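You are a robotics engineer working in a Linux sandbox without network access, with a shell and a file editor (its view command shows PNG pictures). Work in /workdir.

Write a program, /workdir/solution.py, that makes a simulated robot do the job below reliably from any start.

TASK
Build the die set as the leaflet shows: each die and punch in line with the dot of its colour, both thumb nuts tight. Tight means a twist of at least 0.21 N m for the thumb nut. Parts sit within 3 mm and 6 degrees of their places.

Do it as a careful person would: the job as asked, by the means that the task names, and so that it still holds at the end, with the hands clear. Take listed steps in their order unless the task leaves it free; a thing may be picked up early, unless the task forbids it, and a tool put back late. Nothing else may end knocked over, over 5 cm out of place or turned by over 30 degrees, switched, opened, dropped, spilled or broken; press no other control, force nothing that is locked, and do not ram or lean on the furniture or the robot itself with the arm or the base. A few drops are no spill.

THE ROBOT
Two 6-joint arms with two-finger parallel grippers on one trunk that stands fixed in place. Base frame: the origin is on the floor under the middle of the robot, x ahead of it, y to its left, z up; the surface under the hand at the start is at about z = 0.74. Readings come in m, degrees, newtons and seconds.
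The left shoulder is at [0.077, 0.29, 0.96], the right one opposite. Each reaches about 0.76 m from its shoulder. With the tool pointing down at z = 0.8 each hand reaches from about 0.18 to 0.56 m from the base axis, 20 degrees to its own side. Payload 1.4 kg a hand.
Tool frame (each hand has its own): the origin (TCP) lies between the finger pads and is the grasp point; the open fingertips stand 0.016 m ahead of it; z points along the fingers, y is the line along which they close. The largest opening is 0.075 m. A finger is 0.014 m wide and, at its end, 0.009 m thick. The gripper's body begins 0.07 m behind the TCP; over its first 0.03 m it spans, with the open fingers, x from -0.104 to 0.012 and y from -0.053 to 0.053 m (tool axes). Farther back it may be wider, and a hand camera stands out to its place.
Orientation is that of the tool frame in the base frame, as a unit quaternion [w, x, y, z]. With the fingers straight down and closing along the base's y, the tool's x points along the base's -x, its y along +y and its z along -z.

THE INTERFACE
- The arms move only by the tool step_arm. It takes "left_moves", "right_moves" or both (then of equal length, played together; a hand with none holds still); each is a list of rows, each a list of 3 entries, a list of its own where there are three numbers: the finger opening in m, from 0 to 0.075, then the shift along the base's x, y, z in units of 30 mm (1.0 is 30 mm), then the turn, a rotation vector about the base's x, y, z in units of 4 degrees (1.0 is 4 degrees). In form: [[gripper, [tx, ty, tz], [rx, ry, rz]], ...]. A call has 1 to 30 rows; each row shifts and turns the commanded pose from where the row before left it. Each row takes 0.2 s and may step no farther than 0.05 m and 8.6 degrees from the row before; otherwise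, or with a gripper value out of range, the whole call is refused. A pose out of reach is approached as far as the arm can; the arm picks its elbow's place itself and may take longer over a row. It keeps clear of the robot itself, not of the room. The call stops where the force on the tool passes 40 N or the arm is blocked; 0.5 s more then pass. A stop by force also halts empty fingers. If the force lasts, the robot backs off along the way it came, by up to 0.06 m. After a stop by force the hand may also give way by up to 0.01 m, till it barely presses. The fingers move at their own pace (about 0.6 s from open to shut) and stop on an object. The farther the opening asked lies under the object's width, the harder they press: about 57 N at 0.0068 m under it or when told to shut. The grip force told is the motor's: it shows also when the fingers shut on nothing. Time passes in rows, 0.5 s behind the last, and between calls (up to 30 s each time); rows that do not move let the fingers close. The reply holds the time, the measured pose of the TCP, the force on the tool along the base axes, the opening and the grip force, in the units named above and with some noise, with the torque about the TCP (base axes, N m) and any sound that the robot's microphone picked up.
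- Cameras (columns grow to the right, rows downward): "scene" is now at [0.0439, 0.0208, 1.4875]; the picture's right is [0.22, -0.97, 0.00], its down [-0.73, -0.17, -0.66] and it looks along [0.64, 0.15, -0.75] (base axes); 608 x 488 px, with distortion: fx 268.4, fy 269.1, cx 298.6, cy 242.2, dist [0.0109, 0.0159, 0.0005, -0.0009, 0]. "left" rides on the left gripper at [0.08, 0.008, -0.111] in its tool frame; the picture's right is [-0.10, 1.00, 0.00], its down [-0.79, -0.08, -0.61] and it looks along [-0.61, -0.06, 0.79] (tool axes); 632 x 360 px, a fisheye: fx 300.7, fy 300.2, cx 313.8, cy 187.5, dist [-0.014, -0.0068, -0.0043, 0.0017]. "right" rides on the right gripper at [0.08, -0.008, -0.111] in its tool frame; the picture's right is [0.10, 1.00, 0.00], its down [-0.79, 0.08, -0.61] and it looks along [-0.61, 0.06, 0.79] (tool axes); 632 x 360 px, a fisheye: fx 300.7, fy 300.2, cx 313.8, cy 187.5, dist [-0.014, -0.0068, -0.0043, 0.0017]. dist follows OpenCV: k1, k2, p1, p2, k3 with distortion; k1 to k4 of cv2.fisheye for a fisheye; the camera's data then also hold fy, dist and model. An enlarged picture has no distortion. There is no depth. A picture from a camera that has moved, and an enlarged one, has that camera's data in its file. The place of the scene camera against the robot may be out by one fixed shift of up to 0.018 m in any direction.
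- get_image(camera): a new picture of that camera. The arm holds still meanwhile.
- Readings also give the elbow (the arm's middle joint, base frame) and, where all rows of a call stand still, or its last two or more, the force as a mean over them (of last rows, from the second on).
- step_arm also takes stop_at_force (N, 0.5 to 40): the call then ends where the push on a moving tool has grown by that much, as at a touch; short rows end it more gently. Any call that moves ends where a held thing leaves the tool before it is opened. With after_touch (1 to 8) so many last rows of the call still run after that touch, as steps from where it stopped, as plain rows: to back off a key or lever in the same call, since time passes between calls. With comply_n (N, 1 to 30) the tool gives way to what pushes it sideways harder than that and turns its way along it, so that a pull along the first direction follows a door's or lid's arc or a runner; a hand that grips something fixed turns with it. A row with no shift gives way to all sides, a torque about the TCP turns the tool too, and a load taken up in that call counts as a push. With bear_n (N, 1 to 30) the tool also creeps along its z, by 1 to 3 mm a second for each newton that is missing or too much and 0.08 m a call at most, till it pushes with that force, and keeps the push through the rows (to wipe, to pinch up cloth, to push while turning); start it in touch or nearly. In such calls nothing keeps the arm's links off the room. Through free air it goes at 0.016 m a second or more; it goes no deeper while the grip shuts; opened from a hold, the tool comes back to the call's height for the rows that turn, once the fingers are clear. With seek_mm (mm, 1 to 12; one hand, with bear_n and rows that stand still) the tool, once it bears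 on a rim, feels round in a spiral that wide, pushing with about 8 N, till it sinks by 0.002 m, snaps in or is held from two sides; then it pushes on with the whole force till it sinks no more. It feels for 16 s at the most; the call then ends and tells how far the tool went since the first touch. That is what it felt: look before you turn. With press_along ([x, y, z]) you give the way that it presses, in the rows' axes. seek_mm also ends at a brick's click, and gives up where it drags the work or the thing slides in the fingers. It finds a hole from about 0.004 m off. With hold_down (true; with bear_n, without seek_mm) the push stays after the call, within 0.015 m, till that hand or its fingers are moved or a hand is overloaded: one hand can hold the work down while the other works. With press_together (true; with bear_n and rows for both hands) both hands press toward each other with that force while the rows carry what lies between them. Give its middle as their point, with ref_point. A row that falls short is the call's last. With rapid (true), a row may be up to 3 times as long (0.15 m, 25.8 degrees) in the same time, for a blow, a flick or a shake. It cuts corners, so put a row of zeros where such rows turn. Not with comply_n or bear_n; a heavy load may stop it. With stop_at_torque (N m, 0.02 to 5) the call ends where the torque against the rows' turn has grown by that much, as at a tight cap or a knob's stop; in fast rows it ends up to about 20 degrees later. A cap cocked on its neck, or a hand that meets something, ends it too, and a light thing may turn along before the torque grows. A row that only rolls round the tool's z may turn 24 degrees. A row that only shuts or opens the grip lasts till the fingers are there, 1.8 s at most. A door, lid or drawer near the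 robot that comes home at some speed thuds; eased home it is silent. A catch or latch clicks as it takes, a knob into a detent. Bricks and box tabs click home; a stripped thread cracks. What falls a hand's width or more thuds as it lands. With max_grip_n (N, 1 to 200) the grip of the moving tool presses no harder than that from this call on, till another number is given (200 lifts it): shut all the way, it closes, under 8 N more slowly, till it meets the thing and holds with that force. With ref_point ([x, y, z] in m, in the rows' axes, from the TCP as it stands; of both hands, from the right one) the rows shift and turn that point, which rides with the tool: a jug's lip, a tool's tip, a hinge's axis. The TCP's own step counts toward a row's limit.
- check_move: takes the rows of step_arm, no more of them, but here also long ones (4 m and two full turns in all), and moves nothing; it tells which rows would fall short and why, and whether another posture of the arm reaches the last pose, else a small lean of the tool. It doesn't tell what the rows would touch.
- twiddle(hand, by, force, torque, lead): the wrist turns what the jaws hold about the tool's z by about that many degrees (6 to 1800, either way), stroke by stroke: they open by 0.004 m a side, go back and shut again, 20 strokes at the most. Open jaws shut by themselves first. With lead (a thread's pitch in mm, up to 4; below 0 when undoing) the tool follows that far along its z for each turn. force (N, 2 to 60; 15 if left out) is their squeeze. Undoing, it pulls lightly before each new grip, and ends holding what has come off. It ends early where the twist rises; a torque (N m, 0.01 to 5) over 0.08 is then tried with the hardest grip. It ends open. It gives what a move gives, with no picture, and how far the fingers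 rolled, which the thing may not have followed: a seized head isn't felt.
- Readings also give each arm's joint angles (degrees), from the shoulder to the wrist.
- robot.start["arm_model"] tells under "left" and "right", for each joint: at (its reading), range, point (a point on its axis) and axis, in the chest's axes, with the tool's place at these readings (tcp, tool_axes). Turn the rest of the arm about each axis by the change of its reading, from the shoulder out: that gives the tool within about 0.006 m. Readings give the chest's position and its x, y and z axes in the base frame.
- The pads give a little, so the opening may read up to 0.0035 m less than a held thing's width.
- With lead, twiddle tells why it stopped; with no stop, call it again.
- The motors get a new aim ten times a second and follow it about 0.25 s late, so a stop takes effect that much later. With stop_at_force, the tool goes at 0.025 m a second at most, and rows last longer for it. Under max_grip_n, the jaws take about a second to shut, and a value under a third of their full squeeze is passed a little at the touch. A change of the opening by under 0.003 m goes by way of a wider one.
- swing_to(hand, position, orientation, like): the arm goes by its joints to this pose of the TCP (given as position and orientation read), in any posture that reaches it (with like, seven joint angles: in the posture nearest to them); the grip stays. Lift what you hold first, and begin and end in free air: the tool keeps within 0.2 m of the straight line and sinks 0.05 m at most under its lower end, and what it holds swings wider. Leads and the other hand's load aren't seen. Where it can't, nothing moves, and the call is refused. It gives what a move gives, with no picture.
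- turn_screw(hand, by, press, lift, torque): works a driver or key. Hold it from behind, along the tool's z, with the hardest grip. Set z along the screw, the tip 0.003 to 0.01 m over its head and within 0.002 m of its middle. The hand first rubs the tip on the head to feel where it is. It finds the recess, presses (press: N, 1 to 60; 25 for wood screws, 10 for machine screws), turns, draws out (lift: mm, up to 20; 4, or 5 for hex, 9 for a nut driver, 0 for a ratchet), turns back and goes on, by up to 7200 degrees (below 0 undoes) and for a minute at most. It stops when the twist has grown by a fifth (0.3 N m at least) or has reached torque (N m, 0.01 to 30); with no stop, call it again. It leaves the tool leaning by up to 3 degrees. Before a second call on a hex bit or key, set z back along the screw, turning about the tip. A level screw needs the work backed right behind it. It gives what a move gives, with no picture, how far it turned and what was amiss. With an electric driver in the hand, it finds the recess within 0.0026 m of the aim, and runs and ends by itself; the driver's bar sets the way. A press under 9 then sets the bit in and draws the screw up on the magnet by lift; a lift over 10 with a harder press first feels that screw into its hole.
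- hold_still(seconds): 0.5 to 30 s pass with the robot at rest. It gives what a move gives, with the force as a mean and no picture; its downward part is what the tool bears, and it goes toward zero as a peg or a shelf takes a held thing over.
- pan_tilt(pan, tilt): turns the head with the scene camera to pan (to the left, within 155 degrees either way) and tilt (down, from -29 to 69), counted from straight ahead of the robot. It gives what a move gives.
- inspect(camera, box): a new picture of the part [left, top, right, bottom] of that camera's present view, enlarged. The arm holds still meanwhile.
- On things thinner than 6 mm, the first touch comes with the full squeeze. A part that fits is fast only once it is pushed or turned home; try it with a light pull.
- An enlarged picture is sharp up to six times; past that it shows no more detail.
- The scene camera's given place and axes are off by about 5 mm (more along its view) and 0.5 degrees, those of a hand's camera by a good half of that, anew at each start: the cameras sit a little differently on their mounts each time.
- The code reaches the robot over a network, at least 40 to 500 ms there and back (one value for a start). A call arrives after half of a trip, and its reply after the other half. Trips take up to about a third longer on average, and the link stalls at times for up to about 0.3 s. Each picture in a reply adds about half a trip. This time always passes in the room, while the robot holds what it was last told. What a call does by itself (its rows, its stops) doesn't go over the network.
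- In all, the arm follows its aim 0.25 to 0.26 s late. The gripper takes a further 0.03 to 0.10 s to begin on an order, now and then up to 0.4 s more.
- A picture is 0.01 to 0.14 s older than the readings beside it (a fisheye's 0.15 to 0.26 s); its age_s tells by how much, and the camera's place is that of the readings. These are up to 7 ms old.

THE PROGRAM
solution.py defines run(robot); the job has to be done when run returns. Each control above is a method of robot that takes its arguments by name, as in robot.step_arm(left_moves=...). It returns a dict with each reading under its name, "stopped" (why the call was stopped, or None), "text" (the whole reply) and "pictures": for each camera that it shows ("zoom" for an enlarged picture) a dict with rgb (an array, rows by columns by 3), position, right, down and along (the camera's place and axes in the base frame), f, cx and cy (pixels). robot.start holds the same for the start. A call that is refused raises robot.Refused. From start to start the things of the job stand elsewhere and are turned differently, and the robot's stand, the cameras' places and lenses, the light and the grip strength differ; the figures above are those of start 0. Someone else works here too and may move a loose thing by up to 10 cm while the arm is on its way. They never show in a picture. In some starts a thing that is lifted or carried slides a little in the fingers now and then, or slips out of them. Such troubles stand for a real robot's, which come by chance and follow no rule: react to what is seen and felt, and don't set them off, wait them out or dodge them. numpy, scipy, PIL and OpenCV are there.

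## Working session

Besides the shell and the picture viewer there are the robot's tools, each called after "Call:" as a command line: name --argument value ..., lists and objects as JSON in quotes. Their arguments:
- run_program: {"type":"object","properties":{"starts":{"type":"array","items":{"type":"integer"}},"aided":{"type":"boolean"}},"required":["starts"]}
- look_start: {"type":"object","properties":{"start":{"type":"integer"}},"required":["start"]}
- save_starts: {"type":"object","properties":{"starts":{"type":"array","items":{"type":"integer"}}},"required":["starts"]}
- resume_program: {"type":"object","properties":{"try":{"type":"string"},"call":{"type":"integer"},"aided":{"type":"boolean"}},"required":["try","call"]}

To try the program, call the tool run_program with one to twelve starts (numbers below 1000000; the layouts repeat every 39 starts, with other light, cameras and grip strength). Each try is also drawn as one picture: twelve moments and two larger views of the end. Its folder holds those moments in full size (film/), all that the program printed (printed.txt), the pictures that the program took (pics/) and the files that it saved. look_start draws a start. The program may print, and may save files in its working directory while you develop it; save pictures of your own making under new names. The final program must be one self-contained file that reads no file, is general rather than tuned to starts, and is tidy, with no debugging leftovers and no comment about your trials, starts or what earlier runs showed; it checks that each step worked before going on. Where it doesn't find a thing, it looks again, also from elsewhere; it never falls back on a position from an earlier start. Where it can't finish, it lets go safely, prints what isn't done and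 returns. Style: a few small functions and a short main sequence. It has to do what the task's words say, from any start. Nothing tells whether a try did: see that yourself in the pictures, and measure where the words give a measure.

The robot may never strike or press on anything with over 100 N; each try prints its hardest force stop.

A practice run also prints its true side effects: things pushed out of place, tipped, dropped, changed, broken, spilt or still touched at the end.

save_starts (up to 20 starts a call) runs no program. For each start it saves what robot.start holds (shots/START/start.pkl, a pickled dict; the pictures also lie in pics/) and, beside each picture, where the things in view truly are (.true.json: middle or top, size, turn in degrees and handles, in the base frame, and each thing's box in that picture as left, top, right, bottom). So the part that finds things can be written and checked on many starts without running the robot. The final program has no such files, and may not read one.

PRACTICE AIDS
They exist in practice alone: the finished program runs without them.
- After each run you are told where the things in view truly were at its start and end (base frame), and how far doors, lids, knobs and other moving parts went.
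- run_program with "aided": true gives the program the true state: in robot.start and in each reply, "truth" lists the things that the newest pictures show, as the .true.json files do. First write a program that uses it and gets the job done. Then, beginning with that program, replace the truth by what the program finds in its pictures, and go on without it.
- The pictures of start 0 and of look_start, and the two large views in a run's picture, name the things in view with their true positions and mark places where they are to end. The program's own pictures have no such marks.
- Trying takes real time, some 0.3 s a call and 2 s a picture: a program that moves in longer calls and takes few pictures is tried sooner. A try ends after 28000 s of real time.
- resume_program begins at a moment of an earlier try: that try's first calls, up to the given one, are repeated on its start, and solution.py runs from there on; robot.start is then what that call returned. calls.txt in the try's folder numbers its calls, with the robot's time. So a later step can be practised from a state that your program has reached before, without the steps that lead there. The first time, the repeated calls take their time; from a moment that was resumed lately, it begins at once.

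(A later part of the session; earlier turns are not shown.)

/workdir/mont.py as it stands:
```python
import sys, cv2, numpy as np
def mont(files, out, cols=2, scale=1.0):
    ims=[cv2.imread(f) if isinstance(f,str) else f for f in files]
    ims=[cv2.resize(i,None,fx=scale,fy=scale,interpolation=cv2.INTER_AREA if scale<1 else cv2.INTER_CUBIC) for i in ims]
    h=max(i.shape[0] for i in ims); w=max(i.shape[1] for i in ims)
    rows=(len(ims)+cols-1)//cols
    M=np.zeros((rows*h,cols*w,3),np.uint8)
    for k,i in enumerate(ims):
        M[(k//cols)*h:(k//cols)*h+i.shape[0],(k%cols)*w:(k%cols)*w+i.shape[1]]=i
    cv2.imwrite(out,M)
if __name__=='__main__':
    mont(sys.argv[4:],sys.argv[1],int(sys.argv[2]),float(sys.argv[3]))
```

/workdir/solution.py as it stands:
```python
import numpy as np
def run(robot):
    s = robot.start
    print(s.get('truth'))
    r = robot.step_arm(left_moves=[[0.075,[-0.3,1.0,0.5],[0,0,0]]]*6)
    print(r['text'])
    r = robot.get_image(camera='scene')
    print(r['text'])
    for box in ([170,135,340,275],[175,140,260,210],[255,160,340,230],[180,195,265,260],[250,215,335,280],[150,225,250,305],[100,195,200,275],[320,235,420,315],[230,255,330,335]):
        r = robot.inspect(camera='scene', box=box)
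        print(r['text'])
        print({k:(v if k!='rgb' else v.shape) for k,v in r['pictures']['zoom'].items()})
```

View /workdir/tmp/a.png

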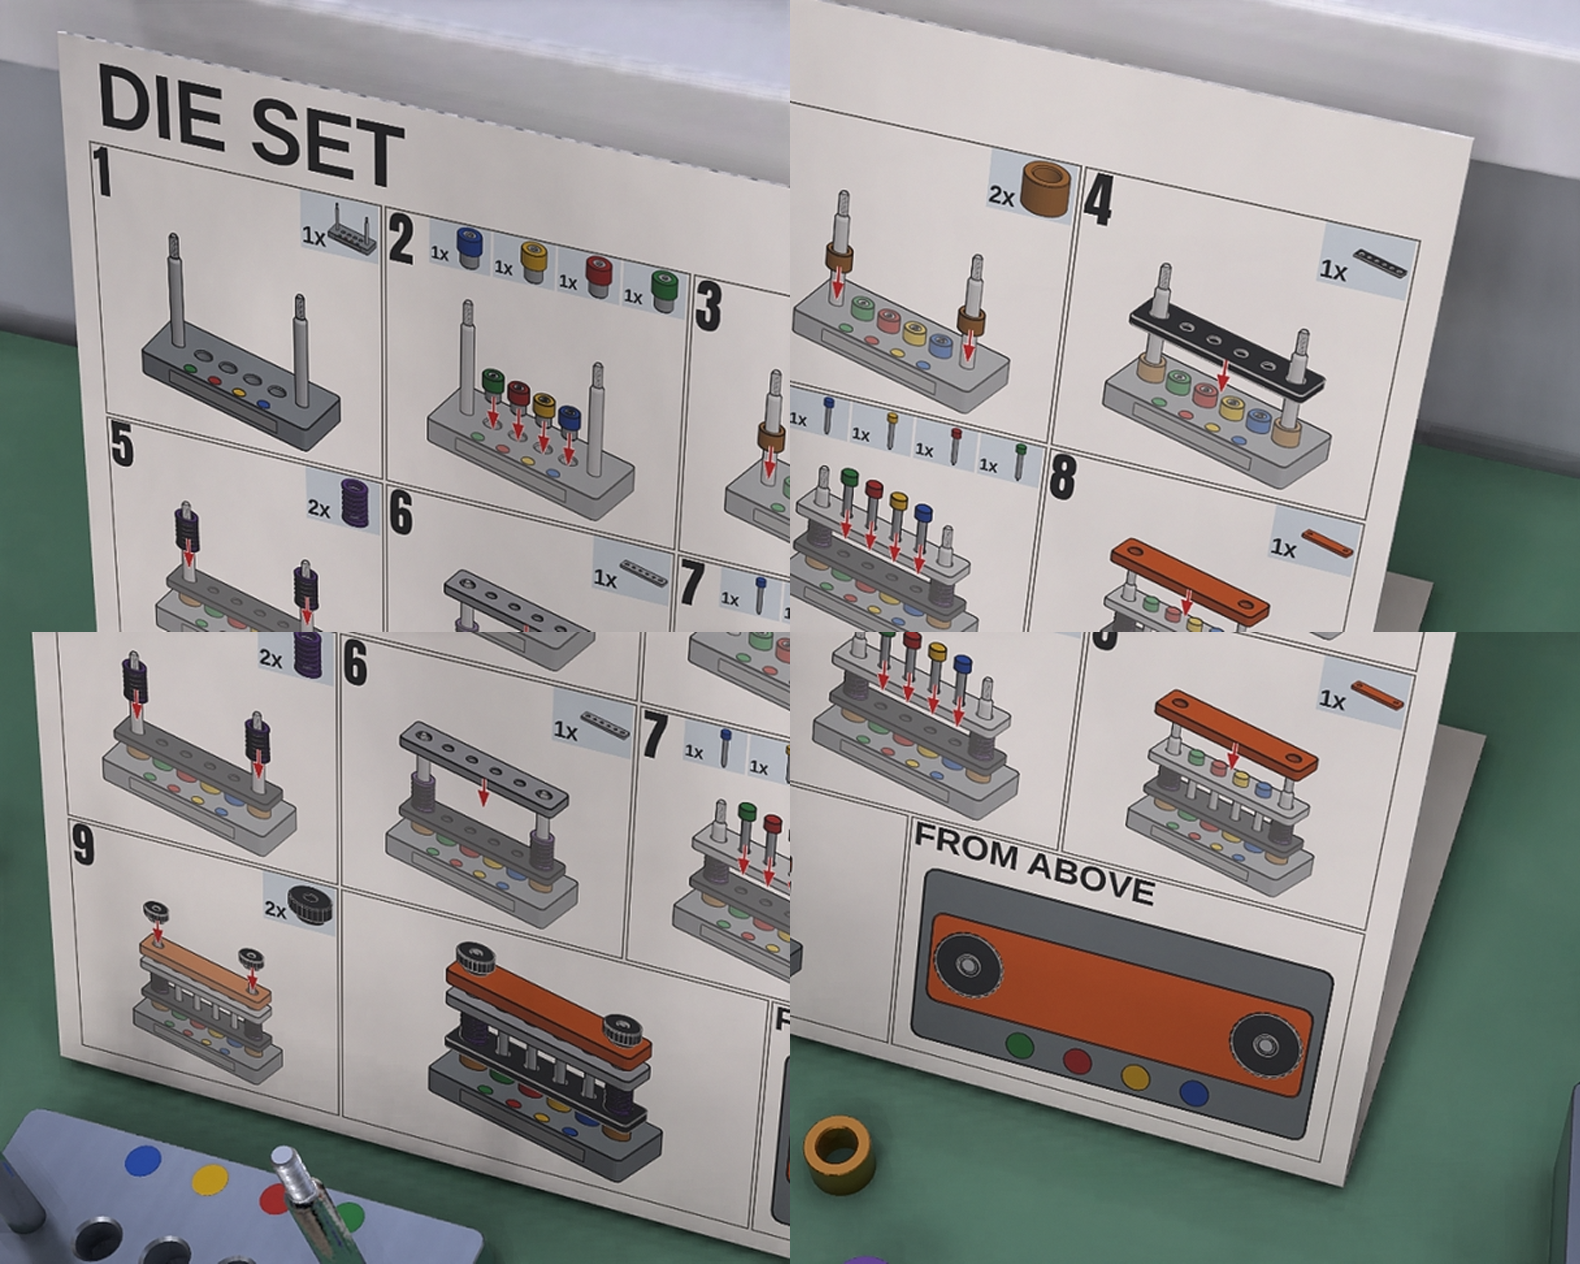

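View /workdir/tmp/b.png

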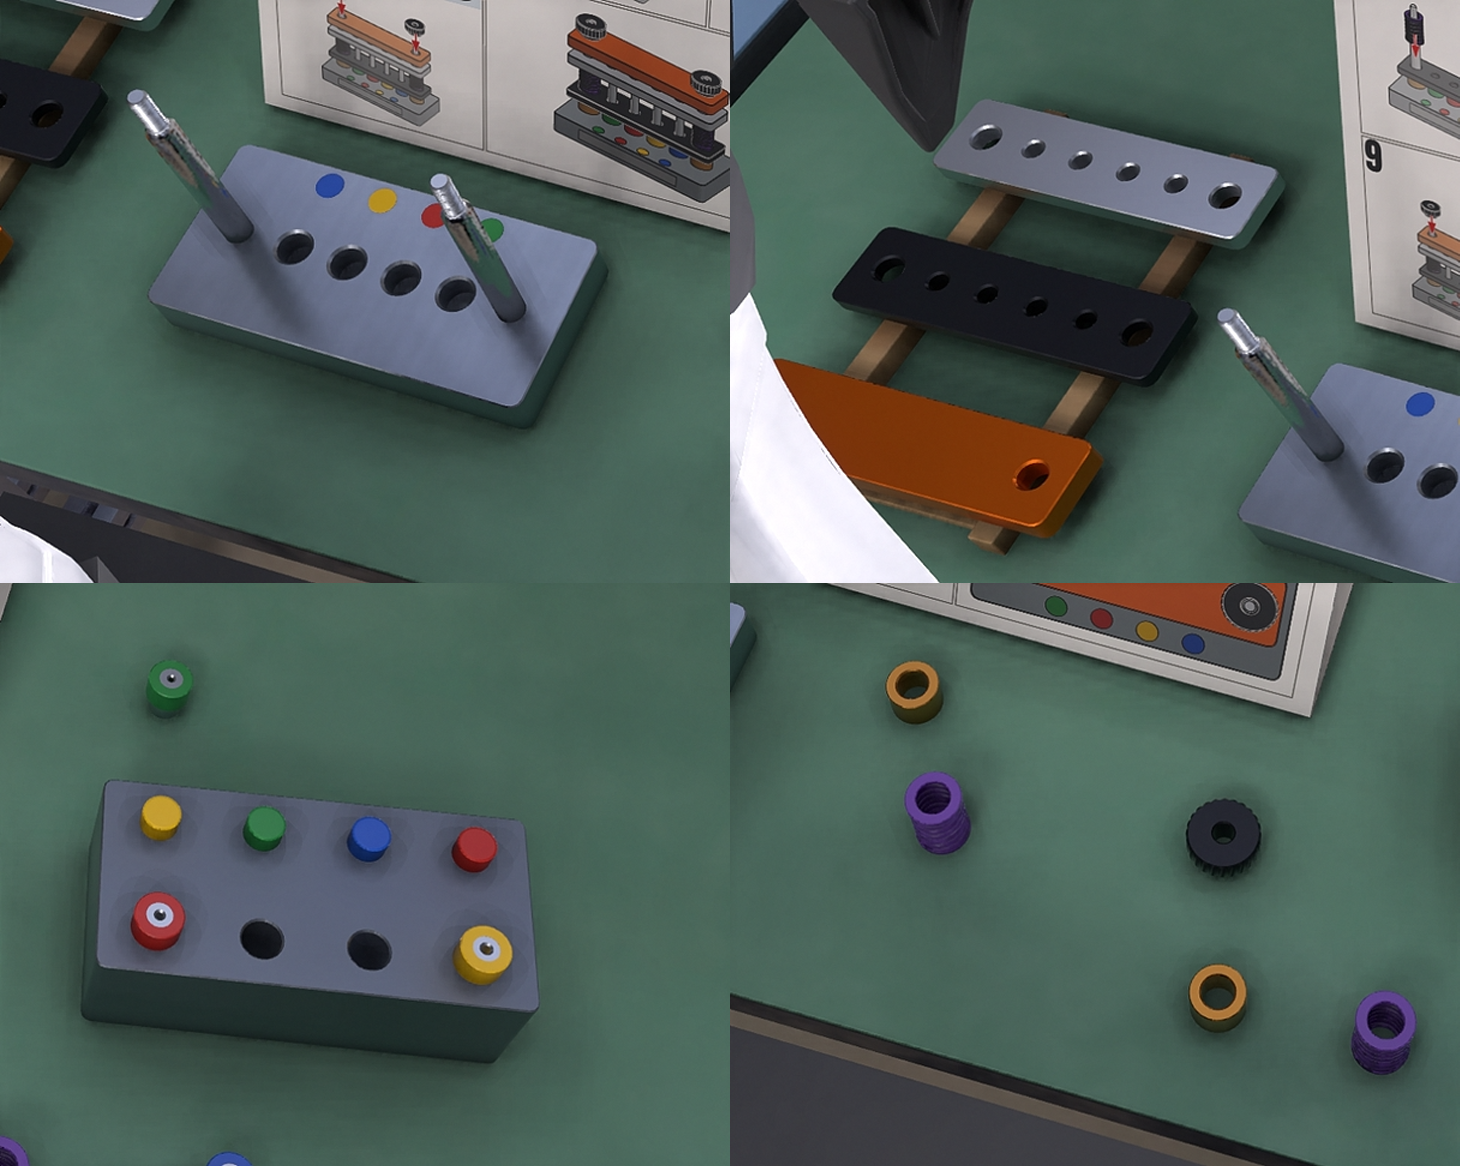

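```bash
cd /workdir; python3 - <<'EOF'
import json,pickle,numpy as np,cv2
from mont import mont
ims=[]
for s in range(20):
    T={}
    for c in ['scene','left','right']:
        for t in json.load(open(f'shots/{s}/pics/000_{c}.true.json'))['things']:
            T[(t['name'],tuple(t['centre']))]=t
    d=pickle.load(open(f'shots/{s}/start.pkl','rb'))
    print('---',s,d['left_position'],d['right_position'],d['head pan, tilt'],d['chest position'])
    print('; '.join(f"{t['name'].replace('stripper plate','').replace('punch plate','').replace('top plate','')} {t['centre'][0]:.2f},{t['centre'][1]:.2f},{t['foot_top_z'][0]:.3f}"+(f" y{t['yaw']:.0f}" if 'plate' in t['name'] or 'base' in t['name'] else '') for t in T.values()))
    im=d['pictures']['scene']['rgb'][:,:,::-1].copy()
    cv2.putText(im,str(s),(10,40),0,1.2,(0,0,255),2)
    ims.append(im)
mont(ims[:9],'tmp/a.png',3,1.0)
mont(ims[9:18],'tmp/b.png',3,1.0)
EOF
```

```text
--- 0 [0.306, 0.1364, 0.9675] [0.2683, -0.4588, 1.0079] [13.0, 48.8] [-0.0001, 0.0001, 0.96]
die set base 0.44,0.14,0.740 y-70; green die 0.39,-0.01,0.740; green punch 0.54,-0.14,0.747; red die 0.50,-0.10,0.786; red punch 0.52,-0.22,0.747; yellow die 0.48,-0.21,0.786; yellow punch 0.55,-0.11,0.747; blue die 0.65,-0.10,0.740; blue punch 0.53,-0.18,0.747; black  0.50,0.55,0.752 y-88; silver  0.57,0.56,0.752 y-88; orange  0.42,0.60,0.752 y86; bronze spacer 0.72,-0.11,0.740; purple spring 0.51,-0.31,0.740; bronze spacer 0.65,-0.24,0.740; purple spring 0.49,-0.02,0.740
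--- 1 [0.3187, 0.3914, 0.9673] [0.3119, -0.3659, 0.9859] [16.3, 57.8] [-0.0, 0.0001, 0.96]
die set base 0.31,0.40,0.740 y89; green die 0.48,-0.00,0.740; green punch 0.40,-0.05,0.747; red die 0.34,-0.02,0.786; red punch 0.41,-0.13,0.747; yellow die 0.36,-0.13,0.786; yellow punch 0.39,-0.01,0.747; blue die 0.27,-0.06,0.740; blue punch 0.40,-0.09,0.747; black  0.34,0.64,0.752 y-90; silver  0.42,0.64,0.752 y-90; orange  0.27,0.64,0.752 y-90; bronze spacer 0.34,0.24,0.740; purple spring 0.25,0.02,0.740; bronze spacer 0.25,0.08,0.740; purple spring 0.29,0.21,0.740
--- 2 [0.2954, 0.1541, 0.9676] [0.2612, -0.4663, 0.9662] [9.6, 60.0] [0.0, -0.0001, 0.96]
die set base 0.40,0.22,0.740 y40; green die 0.62,-0.21,0.740; green punch 0.48,-0.24,0.747; red die 0.43,-0.22,0.786; red punch 0.51,-0.31,0.747; yellow die 0.47,-0.33,0.786; yellow punch 0.47,-0.20,0.747; blue die 0.35,-0.26,0.740; blue punch 0.49,-0.28,0.747; black  0.44,0.46,0.752 y-96; silver  0.52,0.45,0.752 y-96; orange  0.37,0.47,0.752 y-96; bronze spacer 0.41,0.03,0.740; purple spring 0.35,-0.21,0.740; bronze spacer 0.36,0.03,0.740; purple spring 0.41,-0.12,0.740
--- 3 [0.3356, 0.2073, 0.9681] [0.2699, -0.0478, 0.968] [20.2, 63.3] [0.0002, 0.0001, 0.9599]
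die set base 0.32,0.27,0.740 y-65; green die 0.28,-0.07,0.740; green punch 0.39,-0.10,0.747; red die 0.35,-0.06,0.786; red punch 0.38,-0.18,0.747; yellow die 0.33,-0.17,0.786; yellow punch 0.40,-0.06,0.747; blue die 0.26,-0.21,0.740; blue punch 0.38,-0.14,0.747; black  0.37,0.62,0.752 y-96; silver  0.44,0.61,0.752 y-96; orange  0.26,0.53,0.740 y119; bronze spacer 0.28,-0.01,0.740; purple spring 0.28,0.06,0.740; bronze spacer 0.26,-0.11,0.740; purple spring 0.34,0.08,0.740
--- 4 [0.365, 0.2336, 0.9689] [0.2931, -0.4115, 0.9651] [24.0, 64.4] [0.0, -0.0001, 0.96]
die set base 0.37,0.28,0.740 y-109; green die 0.40,0.13,0.740; green punch 0.43,-0.08,0.747; red die 0.38,-0.04,0.786; red punch 0.45,-0.16,0.747; yellow die 0.41,-0.16,0.786; yellow punch 0.43,-0.04,0.747; blue die 0.55,-0.23,0.740; blue punch 0.44,-0.12,0.747; black  0.46,0.60,0.752 y-67; silver  0.53,0.63,0.752 y-67; orange  0.30,0.63,0.740 y72; bronze spacer 0.27,0.41,0.740; purple spring 0.51,-0.04,0.740; bronze spacer 0.53,-0.13,0.740; purple spring 0.28,-0.05,0.740
--- 5 [0.2868, 0.1702, 1.0234] [0.2719, -0.4484, 0.9958] [5.5, 61.0] [-0.0001, 0.0001, 0.96]
die set base 0.40,0.29,0.740 y-146; green die 0.66,-0.08,0.740; green punch 0.49,-0.10,0.747; red die 0.44,-0.07,0.786; red punch 0.51,-0.18,0.747; yellow die 0.46,-0.19,0.786; yellow punch 0.48,-0.06,0.747; blue die 0.39,0.14,0.740; blue punch 0.50,-0.14,0.747; black  0.48,0.57,0.752 y-77; silver  0.55,0.58,0.752 y-77; orange  0.41,0.55,0.752 y-77; bronze spacer 0.60,-0.12,0.740; purple spring 0.61,-0.21,0.740; bronze spacer 0.44,-0.29,0.740; purple spring 0.34,-0.15,0.740
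--- 6 [0.2933, 0.1605, 0.9891] [0.2881, -0.4241, 0.9651] [19.4, 63.5] [0.0, -0.0003, 0.9599]
die set base 0.29,0.33,0.740 y69; green die 0.57,-0.21,0.740; green punch 0.41,-0.09,0.747; red die 0.38,-0.04,0.786; red punch 0.40,-0.16,0.747; yellow die 0.36,-0.16,0.786; yellow punch 0.42,-0.04,0.747; blue die 0.23,0.20,0.740; blue punch 0.41,-0.12,0.747; black  0.35,0.55,0.752 y-79; silver  0.42,0.56,0.752 y-79; orange  0.27,0.54,0.752 y-79; bronze spacer 0.27,-0.14,0.740; purple spring 0.22,-0.20,0.740; bronze spacer 0.28,-0.08,0.740; purple spring 0.49,-0.06,0.740
--- 7 [0.3016, 0.1421, 0.9683] [0.3165, -0.1025, 0.9685] [17.1, 62.1] [0.0, -0.0, 0.96]
die set base 0.36,0.30,0.740 y-131; green die 0.37,-0.23,0.740; green punch 0.42,-0.03,0.747; red die 0.37,0.01,0.786; red punch 0.42,-0.11,0.747; yellow die 0.38,-0.11,0.786; yellow punch 0.41,0.01,0.747; blue die 0.33,-0.23,0.740; blue punch 0.42,-0.07,0.747; black  0.40,0.60,0.752 y-80; silver  0.47,0.61,0.752 y-80; orange  0.28,0.64,0.740 y91; bronze spacer 0.60,-0.01,0.740; purple spring 0.41,0.07,0.740; bronze spacer 0.37,0.17,0.740; purple spring 0.58,-0.12,0.740
--- 8 [0.3176, 0.1071, 0.968] [0.2968, -0.1502, 1.0154] [5.6, 63.3] [0.0, -0.0, 0.9599]
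die set base 0.29,0.23,0.740 y52; green die 0.28,0.06,0.740; green punch 0.43,-0.17,0.747; red die 0.39,-0.14,0.786; red punch 0.44,-0.25,0.747; yellow die 0.39,-0.26,0.786; yellow punch 0.43,-0.13,0.747; blue die 0.53,-0.09,0.740; blue punch 0.43,-0.21,0.747; black  0.40,0.50,0.752 y-102; silver  0.48,0.48,0.752 y-102; orange  0.34,0.54,0.752 y-96; bronze spacer 0.32,0.02,0.740; purple spring 0.29,0.11,0.740; bronze spacer 0.32,-0.32,0.740; purple spring 0.37,-0.04,0.740
--- 9 [0.2716, 0.0374, 0.9674] [0.2309, -0.4958, 0.9855] [-5.7, 54.4] [-0.0001, -0.0001, 0.9602]
die set base 0.39,0.07,0.740 y-84; green die 0.31,-0.38,0.740; green punch 0.47,-0.19,0.747; red die 0.43,-0.15,0.786; red punch 0.47,-0.27,0.747; yellow die 0.43,-0.27,0.786; yellow punch 0.48,-0.15,0.747; blue die 0.35,-0.24,0.740; blue punch 0.47,-0.23,0.747; black  0.47,0.46,0.752 y-102; silver  0.54,0.44,0.752 y-102; orange  0.32,0.27,0.740 y-107; bronze spacer 0.30,0.12,0.740; purple spring 0.63,-0.30,0.740; bronze spacer 0.37,-0.08,0.740; purple spring 0.31,-0.24,0.740
--- 10 [0.2713, 0.041, 0.9998] [0.3064, -0.2476, 1.0308] [8.7, 61.4] [0.0001, 0.0, 0.9598]
die set base 0.34,0.09,0.740 y146; green die 0.35,-0.11,0.740; green punch 0.47,-0.16,0.747; red die 0.42,-0.12,0.786; red punch 0.47,-0.24,0.747; yellow die 0.42,-0.24,0.786; yellow punch 0.47,-0.12,0.747; blue die 0.33,-0.16,0.740; blue punch 0.47,-0.20,0.747; black  0.47,0.50,0.752 y-69; silver  0.54,0.53,0.752 y-69; orange  0.35,0.28,0.740 y-179; bronze spacer 0.29,-0.12,0.740; purple spring 0.34,-0.28,0.740; bronze spacer 0.54,-0.13,0.740; purple spring 0.43,-0.03,0.740
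--- 11 [0.267, 0.0595, 0.968] [0.2382, -0.49, 1.0148] [10.2, 60.8] [-0.0001, 0.0001, 0.9599]
die set base 0.40,0.20,0.740 y-64; green die 0.40,0.03,0.740; green punch 0.55,-0.20,0.747; red die 0.50,-0.17,0.786; red punch 0.55,-0.28,0.747; yellow die 0.51,-0.28,0.786; yellow punch 0.55,-0.16,0.747; blue die 0.36,-0.36,0.740; blue punch 0.55,-0.24,0.747; black  0.44,0.45,0.752 y-91; silver  0.52,0.45,0.752 y-91; orange  0.35,0.42,0.742 y-62; bronze spacer 0.47,-0.08,0.740; purple spring 0.44,-0.38,0.740; bronze spacer 0.41,-0.22,0.740; purple spring 0.68,-0.17,0.740
--- 12 [0.3444, 0.1907, 0.9679] [0.2725, -0.4513, 0.9652] [8.7, 62.2] [-0.0001, 0.0001, 0.9601]
die set base 0.46,0.26,0.740 y-89; green die 0.70,-0.08,0.740; green punch 0.49,-0.04,0.747; red die 0.43,-0.02,0.786; red punch 0.51,-0.12,0.747; yellow die 0.46,-0.13,0.786; yellow punch 0.48,-0.01,0.747; blue die 0.72,-0.17,0.740; blue punch 0.50,-0.08,0.747; black  0.49,0.47,0.752 y-88; silver  0.57,0.47,0.752 y-88; orange  0.40,0.53,0.740 y-107; bronze spacer 0.41,-0.22,0.740; purple spring 0.57,-0.27,0.740; bronze spacer 0.37,-0.07,0.740; purple spring 0.65,-0.27,0.740
--- 13 [0.275, 0.445, 1.0184] [0.2507, -0.479, 1.0053] [7.4, 53.5] [0.0001, 0.0, 0.96]
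die set base 0.49,0.18,0.740 y97; green die 0.38,-0.23,0.740; green punch 0.58,-0.24,0.747; red die 0.54,-0.20,0.786; red punch 0.57,-0.33,0.747; yellow die 0.53,-0.32,0.786; yellow punch 0.58,-0.20,0.747; blue die 0.45,-0.42,0.740; blue punch 0.57,-0.28,0.747; black  0.49,0.43,0.752 y-77; silver  0.56,0.45,0.752 y-77; orange  0.39,0.45,0.745 y95; bronze spacer 0.39,0.16,0.740; purple spring 0.42,-0.25,0.740; bronze spacer 0.38,0.11,0.740; purple spring 0.54,-0.41,0.740
--- 14 [0.2622, 0.0826, 0.9882] [0.2982, -0.1493, 1.0005] [13.8, 63.6] [0.0001, 0.0002, 0.9601]
die set base 0.37,0.23,0.740 y-87; green die 0.44,-0.23,0.740; green punch 0.47,-0.10,0.747; red die 0.43,-0.05,0.786; red punch 0.47,-0.18,0.747; yellow die 0.43,-0.17,0.786; yellow punch 0.48,-0.06,0.747; blue die 0.31,-0.06,0.740; blue punch 0.47,-0.14,0.747; black  0.45,0.53,0.752 y-76; silver  0.53,0.54,0.752 y-76; orange  0.33,0.42,0.740 y-95; bronze spacer 0.44,-0.30,0.740; purple spring 0.33,-0.01,0.740; bronze spacer 0.30,-0.21,0.740; purple spring 0.34,0.03,0.740
--- 15 [0.3182, 0.0972, 0.9676] [0.2578, -0.4681, 0.9651] [11.4, 62.0] [0.0002, 0.0001, 0.96]
die set base 0.34,0.15,0.740 y-92; green die 0.50,-0.31,0.740; green punch 0.43,-0.17,0.747; red die 0.38,-0.13,0.786; red punch 0.43,-0.24,0.747; yellow die 0.39,-0.25,0.786; yellow punch 0.42,-0.13,0.747; blue die 0.26,0.10,0.740; blue punch 0.43,-0.20,0.747; black  0.35,0.46,0.752 y-83; silver  0.43,0.47,0.752 y-83; orange  0.28,0.45,0.752 y-83; bronze spacer 0.25,0.19,0.740; purple spring 0.24,0.02,0.740; bronze spacer 0.31,-0.15,0.740; purple spring 0.50,-0.11,0.740
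--- 16 [0.3375, 0.2767, 0.9674] [0.2887, -0.4212, 0.965] [7.2, 64.9] [0.0001, 0.0, 0.96]
die set base 0.46,0.29,0.740 y-91; green die 0.38,-0.05,0.740; green punch 0.50,0.02,0.747; red die 0.45,0.06,0.786; red punch 0.51,-0.06,0.747; yellow die 0.47,-0.06,0.786; yellow punch 0.49,0.06,0.747; blue die 0.52,-0.19,0.740; blue punch 0.50,-0.02,0.747; black  0.56,0.57,0.752 y-89; silver  0.64,0.58,0.752 y-89; orange  0.48,0.62,0.752 y-99; bronze spacer 0.37,0.16,0.740; purple spring 0.50,-0.15,0.740; bronze spacer 0.47,-0.22,0.740; purple spring 0.63,-0.16,0.740
--- 17 [0.2653, 0.071, 0.9678] [0.2496, -0.4798, 0.9919] [1.9, 58.7] [-0.0001, 0.0001, 0.96]
die set base 0.41,0.10,0.740 y-91; green die 0.47,-0.34,0.740; red die 0.51,-0.14,0.786; red punch 0.51,-0.27,0.747; yellow die 0.47,-0.25,0.786; blue die 0.34,0.10,0.740; blue punch 0.52,-0.23,0.747; black  0.44,0.50,0.752 y-105; silver  0.52,0.48,0.752 y-105; orange  0.37,0.52,0.752 y-105; bronze spacer 0.41,0.28,0.740; purple spring 0.35,-0.27,0.740; bronze spacer 0.39,-0.03,0.740; purple spring 0.32,-0.02,0.740; thumb nut 0.37,-0.21,0.740; thumb nut 0.66,-0.20,0.740
--- 18 [0.2866, 0.1702, 1.0055] [0.2777, -0.4433, 0.9657] [6.5, 57.7] [0.0001, 0.0001, 0.96]
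die set base 0.34,0.29,0.740 y-109; green die 0.59,-0.14,0.740; green punch 0.46,-0.10,0.747; red die 0.42,-0.06,0.786; red punch 0.45,-0.18,0.747; yellow die 0.41,-0.18,0.786; yellow punch 0.46,-0.06,0.747; blue die 0.37,-0.29,0.740; blue punch 0.45,-0.14,0.747; black  0.46,0.57,0.752 y-57; silver  0.52,0.61,0.752 y-57; orange  0.37,0.57,0.752 y-64; bronze spacer 0.34,0.11,0.740; purple spring 0.30,-0.21,0.740; bronze spacer 0.32,-0.02,0.740; purple spring 0.32,0.03,0.740
--- 19 [0.2662, 0.0585, 0.9998] [0.3154, -0.2368, 0.9983] [7.9, 61.5] [0.0002, -0.0001, 0.9599]
die set base 0.39,0.08,0.740 y-86; green die 0.32,-0.31,0.740; green punch 0.44,-0.21,0.747; red die 0.40,-0.17,0.786; red punch 0.44,-0.29,0.747; yellow die 0.40,-0.29,0.786; yellow punch 0.44,-0.17,0.747; blue die 0.58,-0.29,0.740; blue punch 0.44,-0.25,0.747; black  0.48,0.45,0.752 y-106; silver  0.56,0.43,0.752 y-106; orange  0.41,0.47,0.752 y-106; bronze spacer 0.51,-0.14,0.740; purple spring 0.31,-0.10,0.740; bronze spacer 0.34,0.21,0.740; purple spring 0.39,-0.38,0.740
```

View /workdir/tmp/a.png

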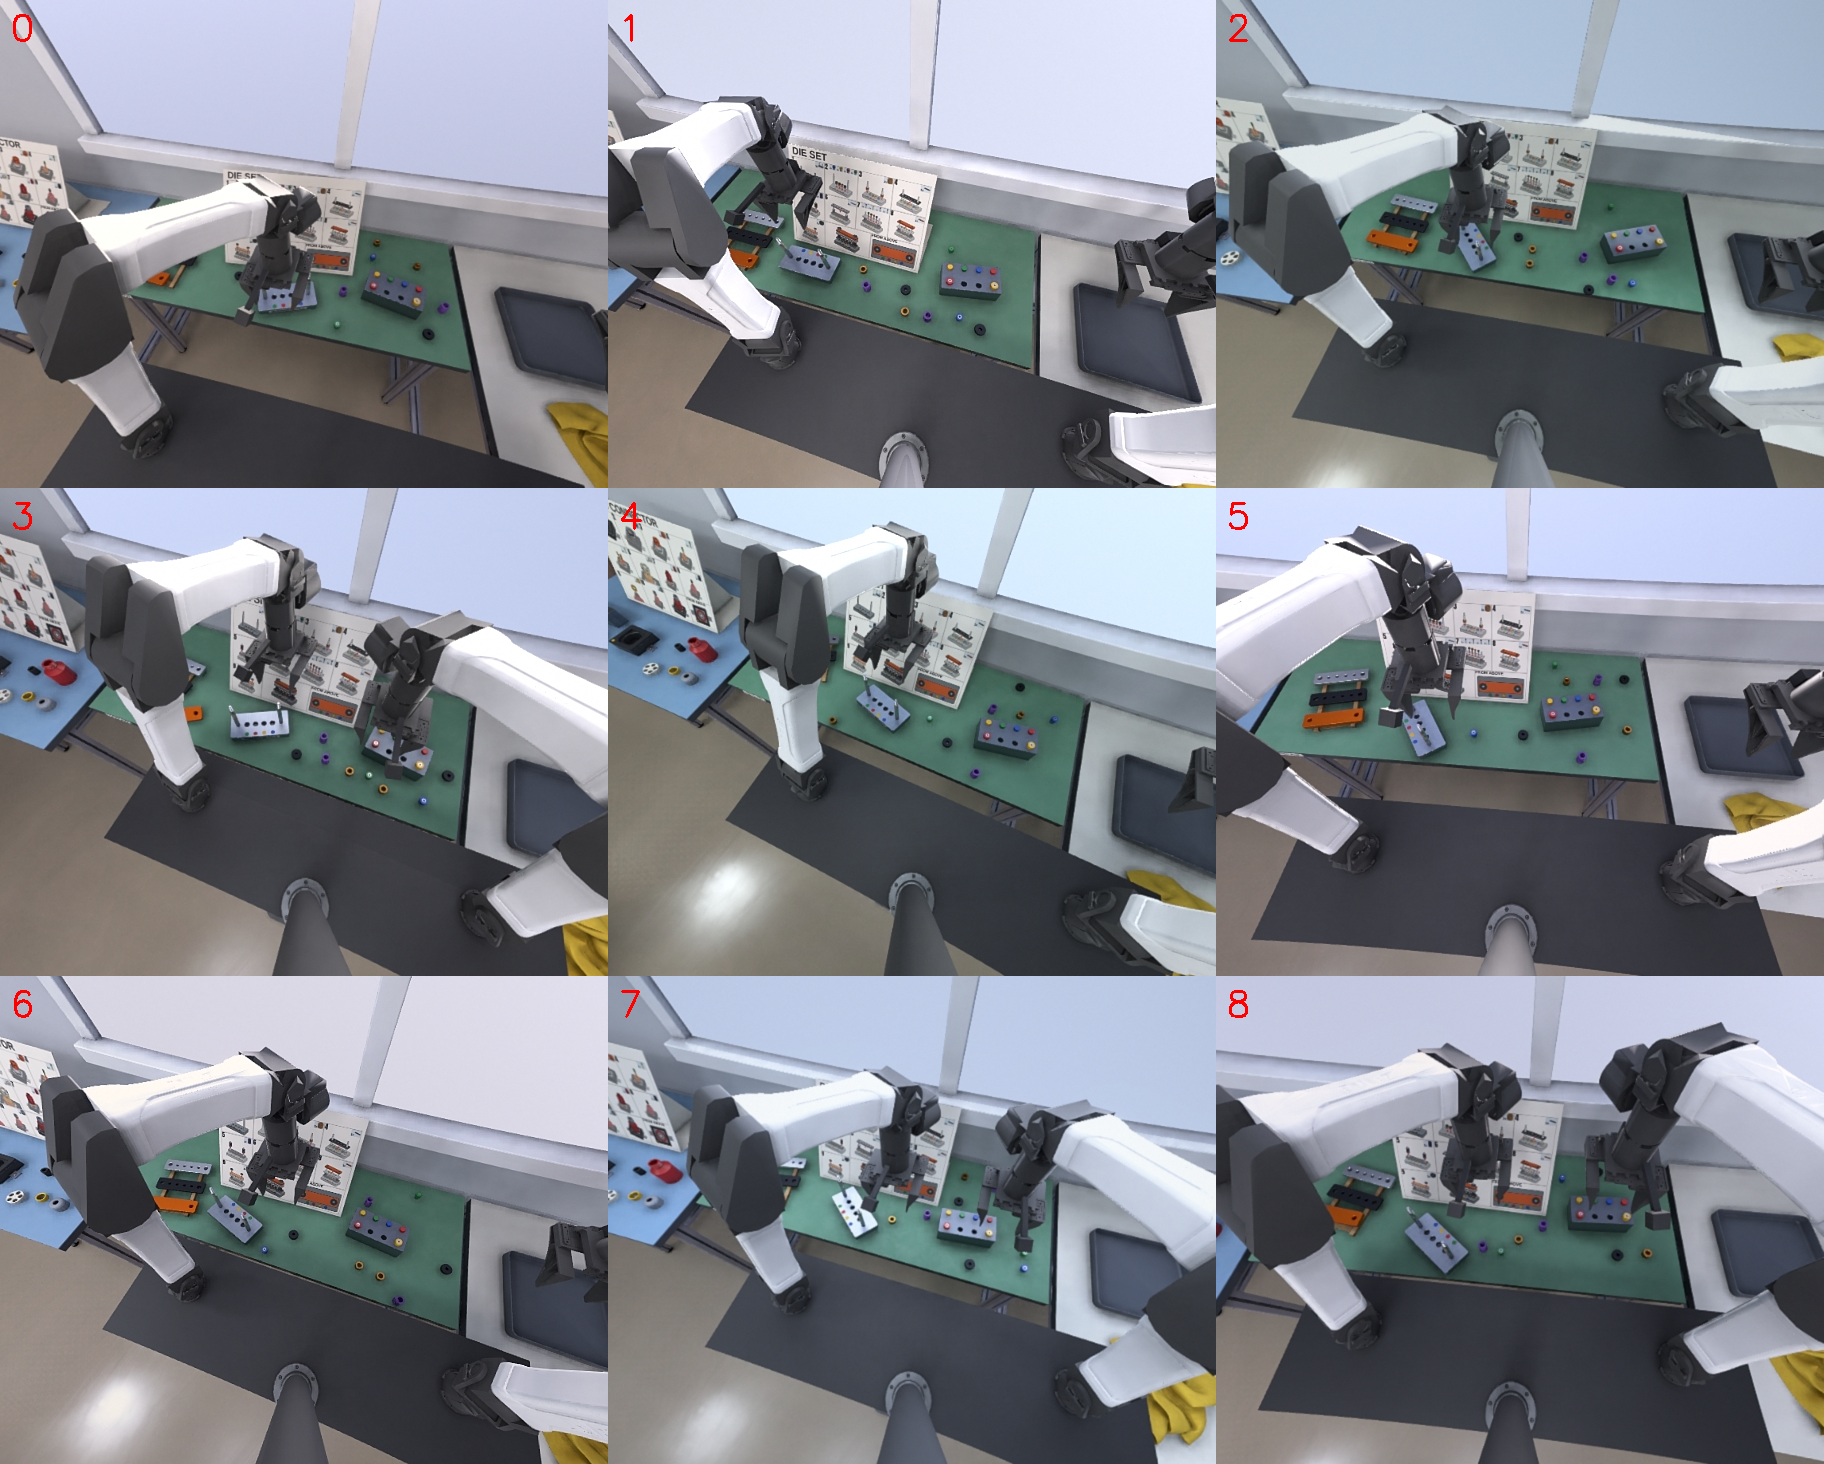

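```bash
cd /workdir; cat > xlib.py <<'EOF'
import numpy as np, pickle, time, os
from scipy.spatial.transform import Rotation as Rot
np.set_printoptions(precision=4,suppress=True,linewidth=200)
def qmat(q): return Rot.from_quat([q[1],q[2],q[3],q[0]]).as_matrix()
def rv(R): return Rot.from_matrix(R).as_rotvec()
def Rv(v): return Rot.from_rotvec(v).as_matrix()
DOWN=np.diag([-1.,1,-1])
def tool(yaw,tilt=0,side=0):
    return Rv([0,0,np.radians(yaw)])@Rv([0,-np.radians(tilt),0])@Rv([np.radians(side),0,0])@DOWN
LOG=[]
class Rec:
    def __init__(s,robot): s.robot=robot; s.last=robot.start; s.Refused=robot.Refused; LOG.append(('start',{},robot.start))
    def __getattr__(s,n):
        def f(**k):
            t=time.time(); r=getattr(s.robot,n)(**k); r['wall']=time.time()-t
            LOG.append((n,k,r))
            if 'left_position' in r: s.last=r
            return r
        return f
    def save(s): pickle.dump(LOG,open('log.pkl','wb'))
class Arm:
    def __init__(s,rob,h):
        s.r=rob; s.h=h; s.cp,s.cR=s.pose(); s.g=0.075
    def pose(s): return np.array(s.r.last[s.h+'_position']),qmat(s.r.last[s.h+'_orientation'])
    def step(s,dp,dr=(0,0,0),v=0.03,w=6,still=0,**k):
        dp=np.array(dp,float); dr=np.array(dr,float)
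        n=max(1,int(np.ceil(max(np.linalg.norm(dp)/v,np.degrees(np.linalg.norm(dr))/w))))
        rows=[[s.g,(dp/n/0.03).tolist(),(np.degrees(dr)/n/4).tolist()]]*n+[[s.g,[0,0,0],[0,0,0]]]*still
        for i in range(0,len(rows),30):
            r=s.r.step_arm(**{s.h+'_moves':rows[i:i+30]},**k)
        s.cp=s.cp+dp; s.cR=Rv(dr)@s.cR
        return r
    def go(s,p,R,**k): return s.step(np.array(p)-s.cp,rv(R@s.cR.T),**k)
    def err(s,p=None,R=None):
        a,B=s.pose()
        return ((s.cp if p is None else p)-a)*1000, np.degrees(rv((s.cR if R is None else R)@B.T))
EOF
cat > x1.py <<'EOF'
def run(robot):
    print(os.getcwd(), os.listdir('.'))
    rob=Rec(robot); L=Arm(rob,'left')
    def show(tag,r):
        print(tag,'t',r['t'],'wall %.2f'%r['wall'],'err',*L.err(),'F',r['left_force'],r['left_joint angles'],r['stopped'])
    show('zero',L.step([0,0,0]))
    show('go',L.go([0.33,0.36,0.90],tool(0)))
    show('zero',L.step([0,0,0]))
    show('zero',L.step([0,0,0],still=5))
    for ax in range(3):
        for sg in (1,-1):
            for i in range(10):
                d=np.zeros(3); d[ax]=sg*0.001
                show(f'ax{ax} {sg}',L.step(d))
    for yaw in (0,40,-40):
        show('go',L.go([0.30,0.40,0.90],tool(yaw)))
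        r=rob.get_image(camera='left'); print(r['wall'],r['text'])
        r=rob.inspect(camera='left',box=[158,90,474,270]); print(r['wall'],r['text'])
    rob.save()
EOF
cat xlib.py x1.py > solution.py
```

```text
(no output)
```

Call:
run_program --starts '[1]' --aided true

```text
start 1: the program ran to its end; ended at 59 s after 73 calls; force stops 0; side effects: none; picture: runs/004_start1/film.png
truly, at the start (base frame, m): die set base middle [0.311, 0.404, 0.804], turned 89.0 degrees; green die middle [0.477, -0.002, 0.752], turned 93.0 degrees; green punch middle [0.395, -0.048, 0.777], turned -81.0 degrees; red die middle [0.345, -0.016, 0.798], turned -81.0 degrees; red punch middle [0.408, -0.127, 0.777], turned -81.0 degrees; yellow die middle [0.365, -0.134, 0.798], turned -81.0 degrees; yellow punch middle [0.389, -0.009, 0.777], turned -81.0 degrees; blue die middle [0.271, -0.063, 0.752], turned 88.0 degrees; blue punch middle [0.402, -0.087, 0.777], turned -81.0 degrees; black stripper plate middle [0.343, 0.644, 0.756], turned -90.0 degrees; silver punch plate middle [0.419, 0.644, 0.757], turned -90.0 degrees; orange top plate middle [0.267, 0.643, 0.758], turned -90.0 degrees; bronze spacer middle [0.337, 0.242, 0.748], turned 49.0 degrees; purple spring middle [0.249, 0.02, 0.756], turned -134.0 degrees; bronze spacer middle [0.247, 0.084, 0.748], turned -90.0 degrees; purple spring middle [0.286, 0.211, 0.756], turned 178.0 degrees
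truly, at the end (base frame, m): die set base middle [0.311, 0.404, 0.804], turned 89.0 degrees; green die middle [0.477, -0.002, 0.752], turned 93.0 degrees; green punch middle [0.395, -0.048, 0.777], turned -81.0 degrees; red die middle [0.345, -0.016, 0.798], turned -81.0 degrees; red punch middle [0.408, -0.127, 0.777], turned -81.0 degrees; yellow die middle [0.365, -0.134, 0.798], turned -81.0 degrees; yellow punch middle [0.389, -0.009, 0.777], turned -81.0 degrees; blue die middle [0.271, -0.063, 0.752], turned 88.0 degrees; blue punch middle [0.402, -0.087, 0.777], turned -81.0 degrees; black stripper plate middle [0.343, 0.644, 0.756], turned -90.0 degrees; silver punch plate middle [0.419, 0.644, 0.757], turned -90.0 degrees; orange top plate middle [0.267, 0.643, 0.758], turned -90.0 degrees; bronze spacer middle [0.337, 0.242, 0.748], turned 49.0 degrees; purple spring middle [0.249, 0.02, 0.756], turned -134.0 degrees; bronze spacer middle [0.247, 0.084, 0.748], turned -90.0 degrees; purple spring middle [0.286, 0.211, 0.756], turned 178.0 degrees
-11.0] None
ax2 1 t 42.7 wall 0.82 err [ 1.8 -1.7  4.1] [-0.1146 -0.573  -0.1146] F [-0.9, -0.5, -2.0] [-11.1, 13.0, 0.0, 107.7, 59.8, 90.2, -11.0] None
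ax2 1 t 43.5 wall 0.74 err [ 2.4 -1.6  4.6] [-0.     -0.6875 -0.1146] F [-2.4, -0.2, -2.7] [-11.1, 12.9, 0.0, 107.7, 60.1, 90.2, -11.0] None
ax2 1 t 44.4 wall 0.82 err [ 1.9 -1.6  3.8] [-0.1146 -0.573  -0.1146] F [-1.6, -0.7, -2.0] [-11.1, 12.9, 0.0, 107.3, 60.4, 90.2, -11.0] None
ax2 -1 t 45.2 wall 1.44 err [ 1.7 -1.6  2.8] [-0.1146 -0.573   0.    ] F [-0.8, 0.8, -1.9] [-11.1, 12.9, 0.0, 107.3, 60.3, 90.2, -11.0] None
ax2 -1 t 46.0 wall 0.80 err [ 1.6 -1.6  1.9] [-0.1146 -0.4584  0.    ] F [0.5, 0.3, -1.9] [-11.1, 12.9, 0.0, 107.3, 60.3, 90.2, -11.0] None
ax2 -1 t 46.8 wall 0.80 err [ 1.5 -1.6  0.9] [-0.1146 -0.4584  0.    ] F [1.5, 1.2, -0.3] [-11.1, 12.9, 0.0, 107.3, 60.3, 90.2, -11.0] None
ax2 -1 t 47.6 wall 0.83 err [ 1.4 -1.6 -0.1] [-0.1146 -0.4584  0.    ] F [2.9, 1.5, 0.3] [-11.1, 12.9, 0.0, 107.3, 60.2, 90.2, -11.0] None
ax2 -1 t 48.4 wall 0.76 err [ 0.6 -1.7 -0.7] [-0.1146 -0.3438  0.    ] F [1.8, 1.4, 0.0] [-11.1, 12.9, 0.0, 107.3, 60.1, 90.2, -11.0] None
ax2 -1 t 49.2 wall 0.82 err [ 0.2 -1.9 -1.1] [-0.1146 -0.2292  0.    ] F [2.6, 1.1, 1.2] [-11.1, 12.9, 0.0, 107.5, 59.8, 90.2, -11.0] None
ax2 -1 t 49.9 wall 0.74 err [-0.2 -1.8 -2.2] [-0.1146 -0.1146  0.    ] F [2.0, 1.4, 1.4] [-11.1, 12.9, 0.0, 107.5, 59.7, 90.2, -11.0] None
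ax2 -1 t 50.7 wall 1.38 err [ 0.3 -1.9 -1.6] [-0.2292 -0.1146  0.    ] F [2.3, 0.9, 0.7] [-11.0, 12.9, 0.0, 107.8, 59.3, 90.2, -11.0] None
ax2 -1 t 51.5 wall 0.75 err [ 0.4 -1.7 -1.6] [-0.1146 -0.1146  0.    ] F [1.9, 1.3, 1.6] [-11.0, 12.9, 0.0, 108.1, 59.1, 90.2, -11.0] None
ax2 -1 t 52.3 wall 0.70 err [ 0.4 -1.7 -1.6] [-0.2292 -0.      0.    ] F [0.8, -0.3, 0.4] [-11.0, 12.9, 0.0, 108.3, 58.8, 90.2, -11.0] None
go t 53.3 wall 1.02 err [-1.   0.9  0.4] [-0.1146 -0.4584 -0.1146] F [4.8, 0.2, 0.9] [-19.1, 9.6, 0.0, 112.8, 57.9, 90.2, -18.9] None
2.1347403526306152 taken
1.9850893020629883 1.72 times; it has an f, cx and cy of its own
go t 55.5 wall 1.46 err [-0.3  1.6  0.5] [-0.0685 -0.1469  0.5921] F [4.1, 0.6, 1.1] [-24.6, 9.6, 0.0, 112.9, 57.8, 90.2, 14.8] None
2.721562623977661 taken
2.1464643478393555 1.72 times; it has an f, cx and cy of its own
go t 59.1 wall 2.99 err [-1.8 -0.9  0.5] [-0.0784 -0.2153 -0.7386] F [2.2, 2.0, 0.8] [-14.8, 6.2, 0.0, 116.8, 57.2, 90.1, -54.0] None
2.0115602016448975 taken
2.0110373497009277 1.72 times; it has an f, cx and cy of its own
```

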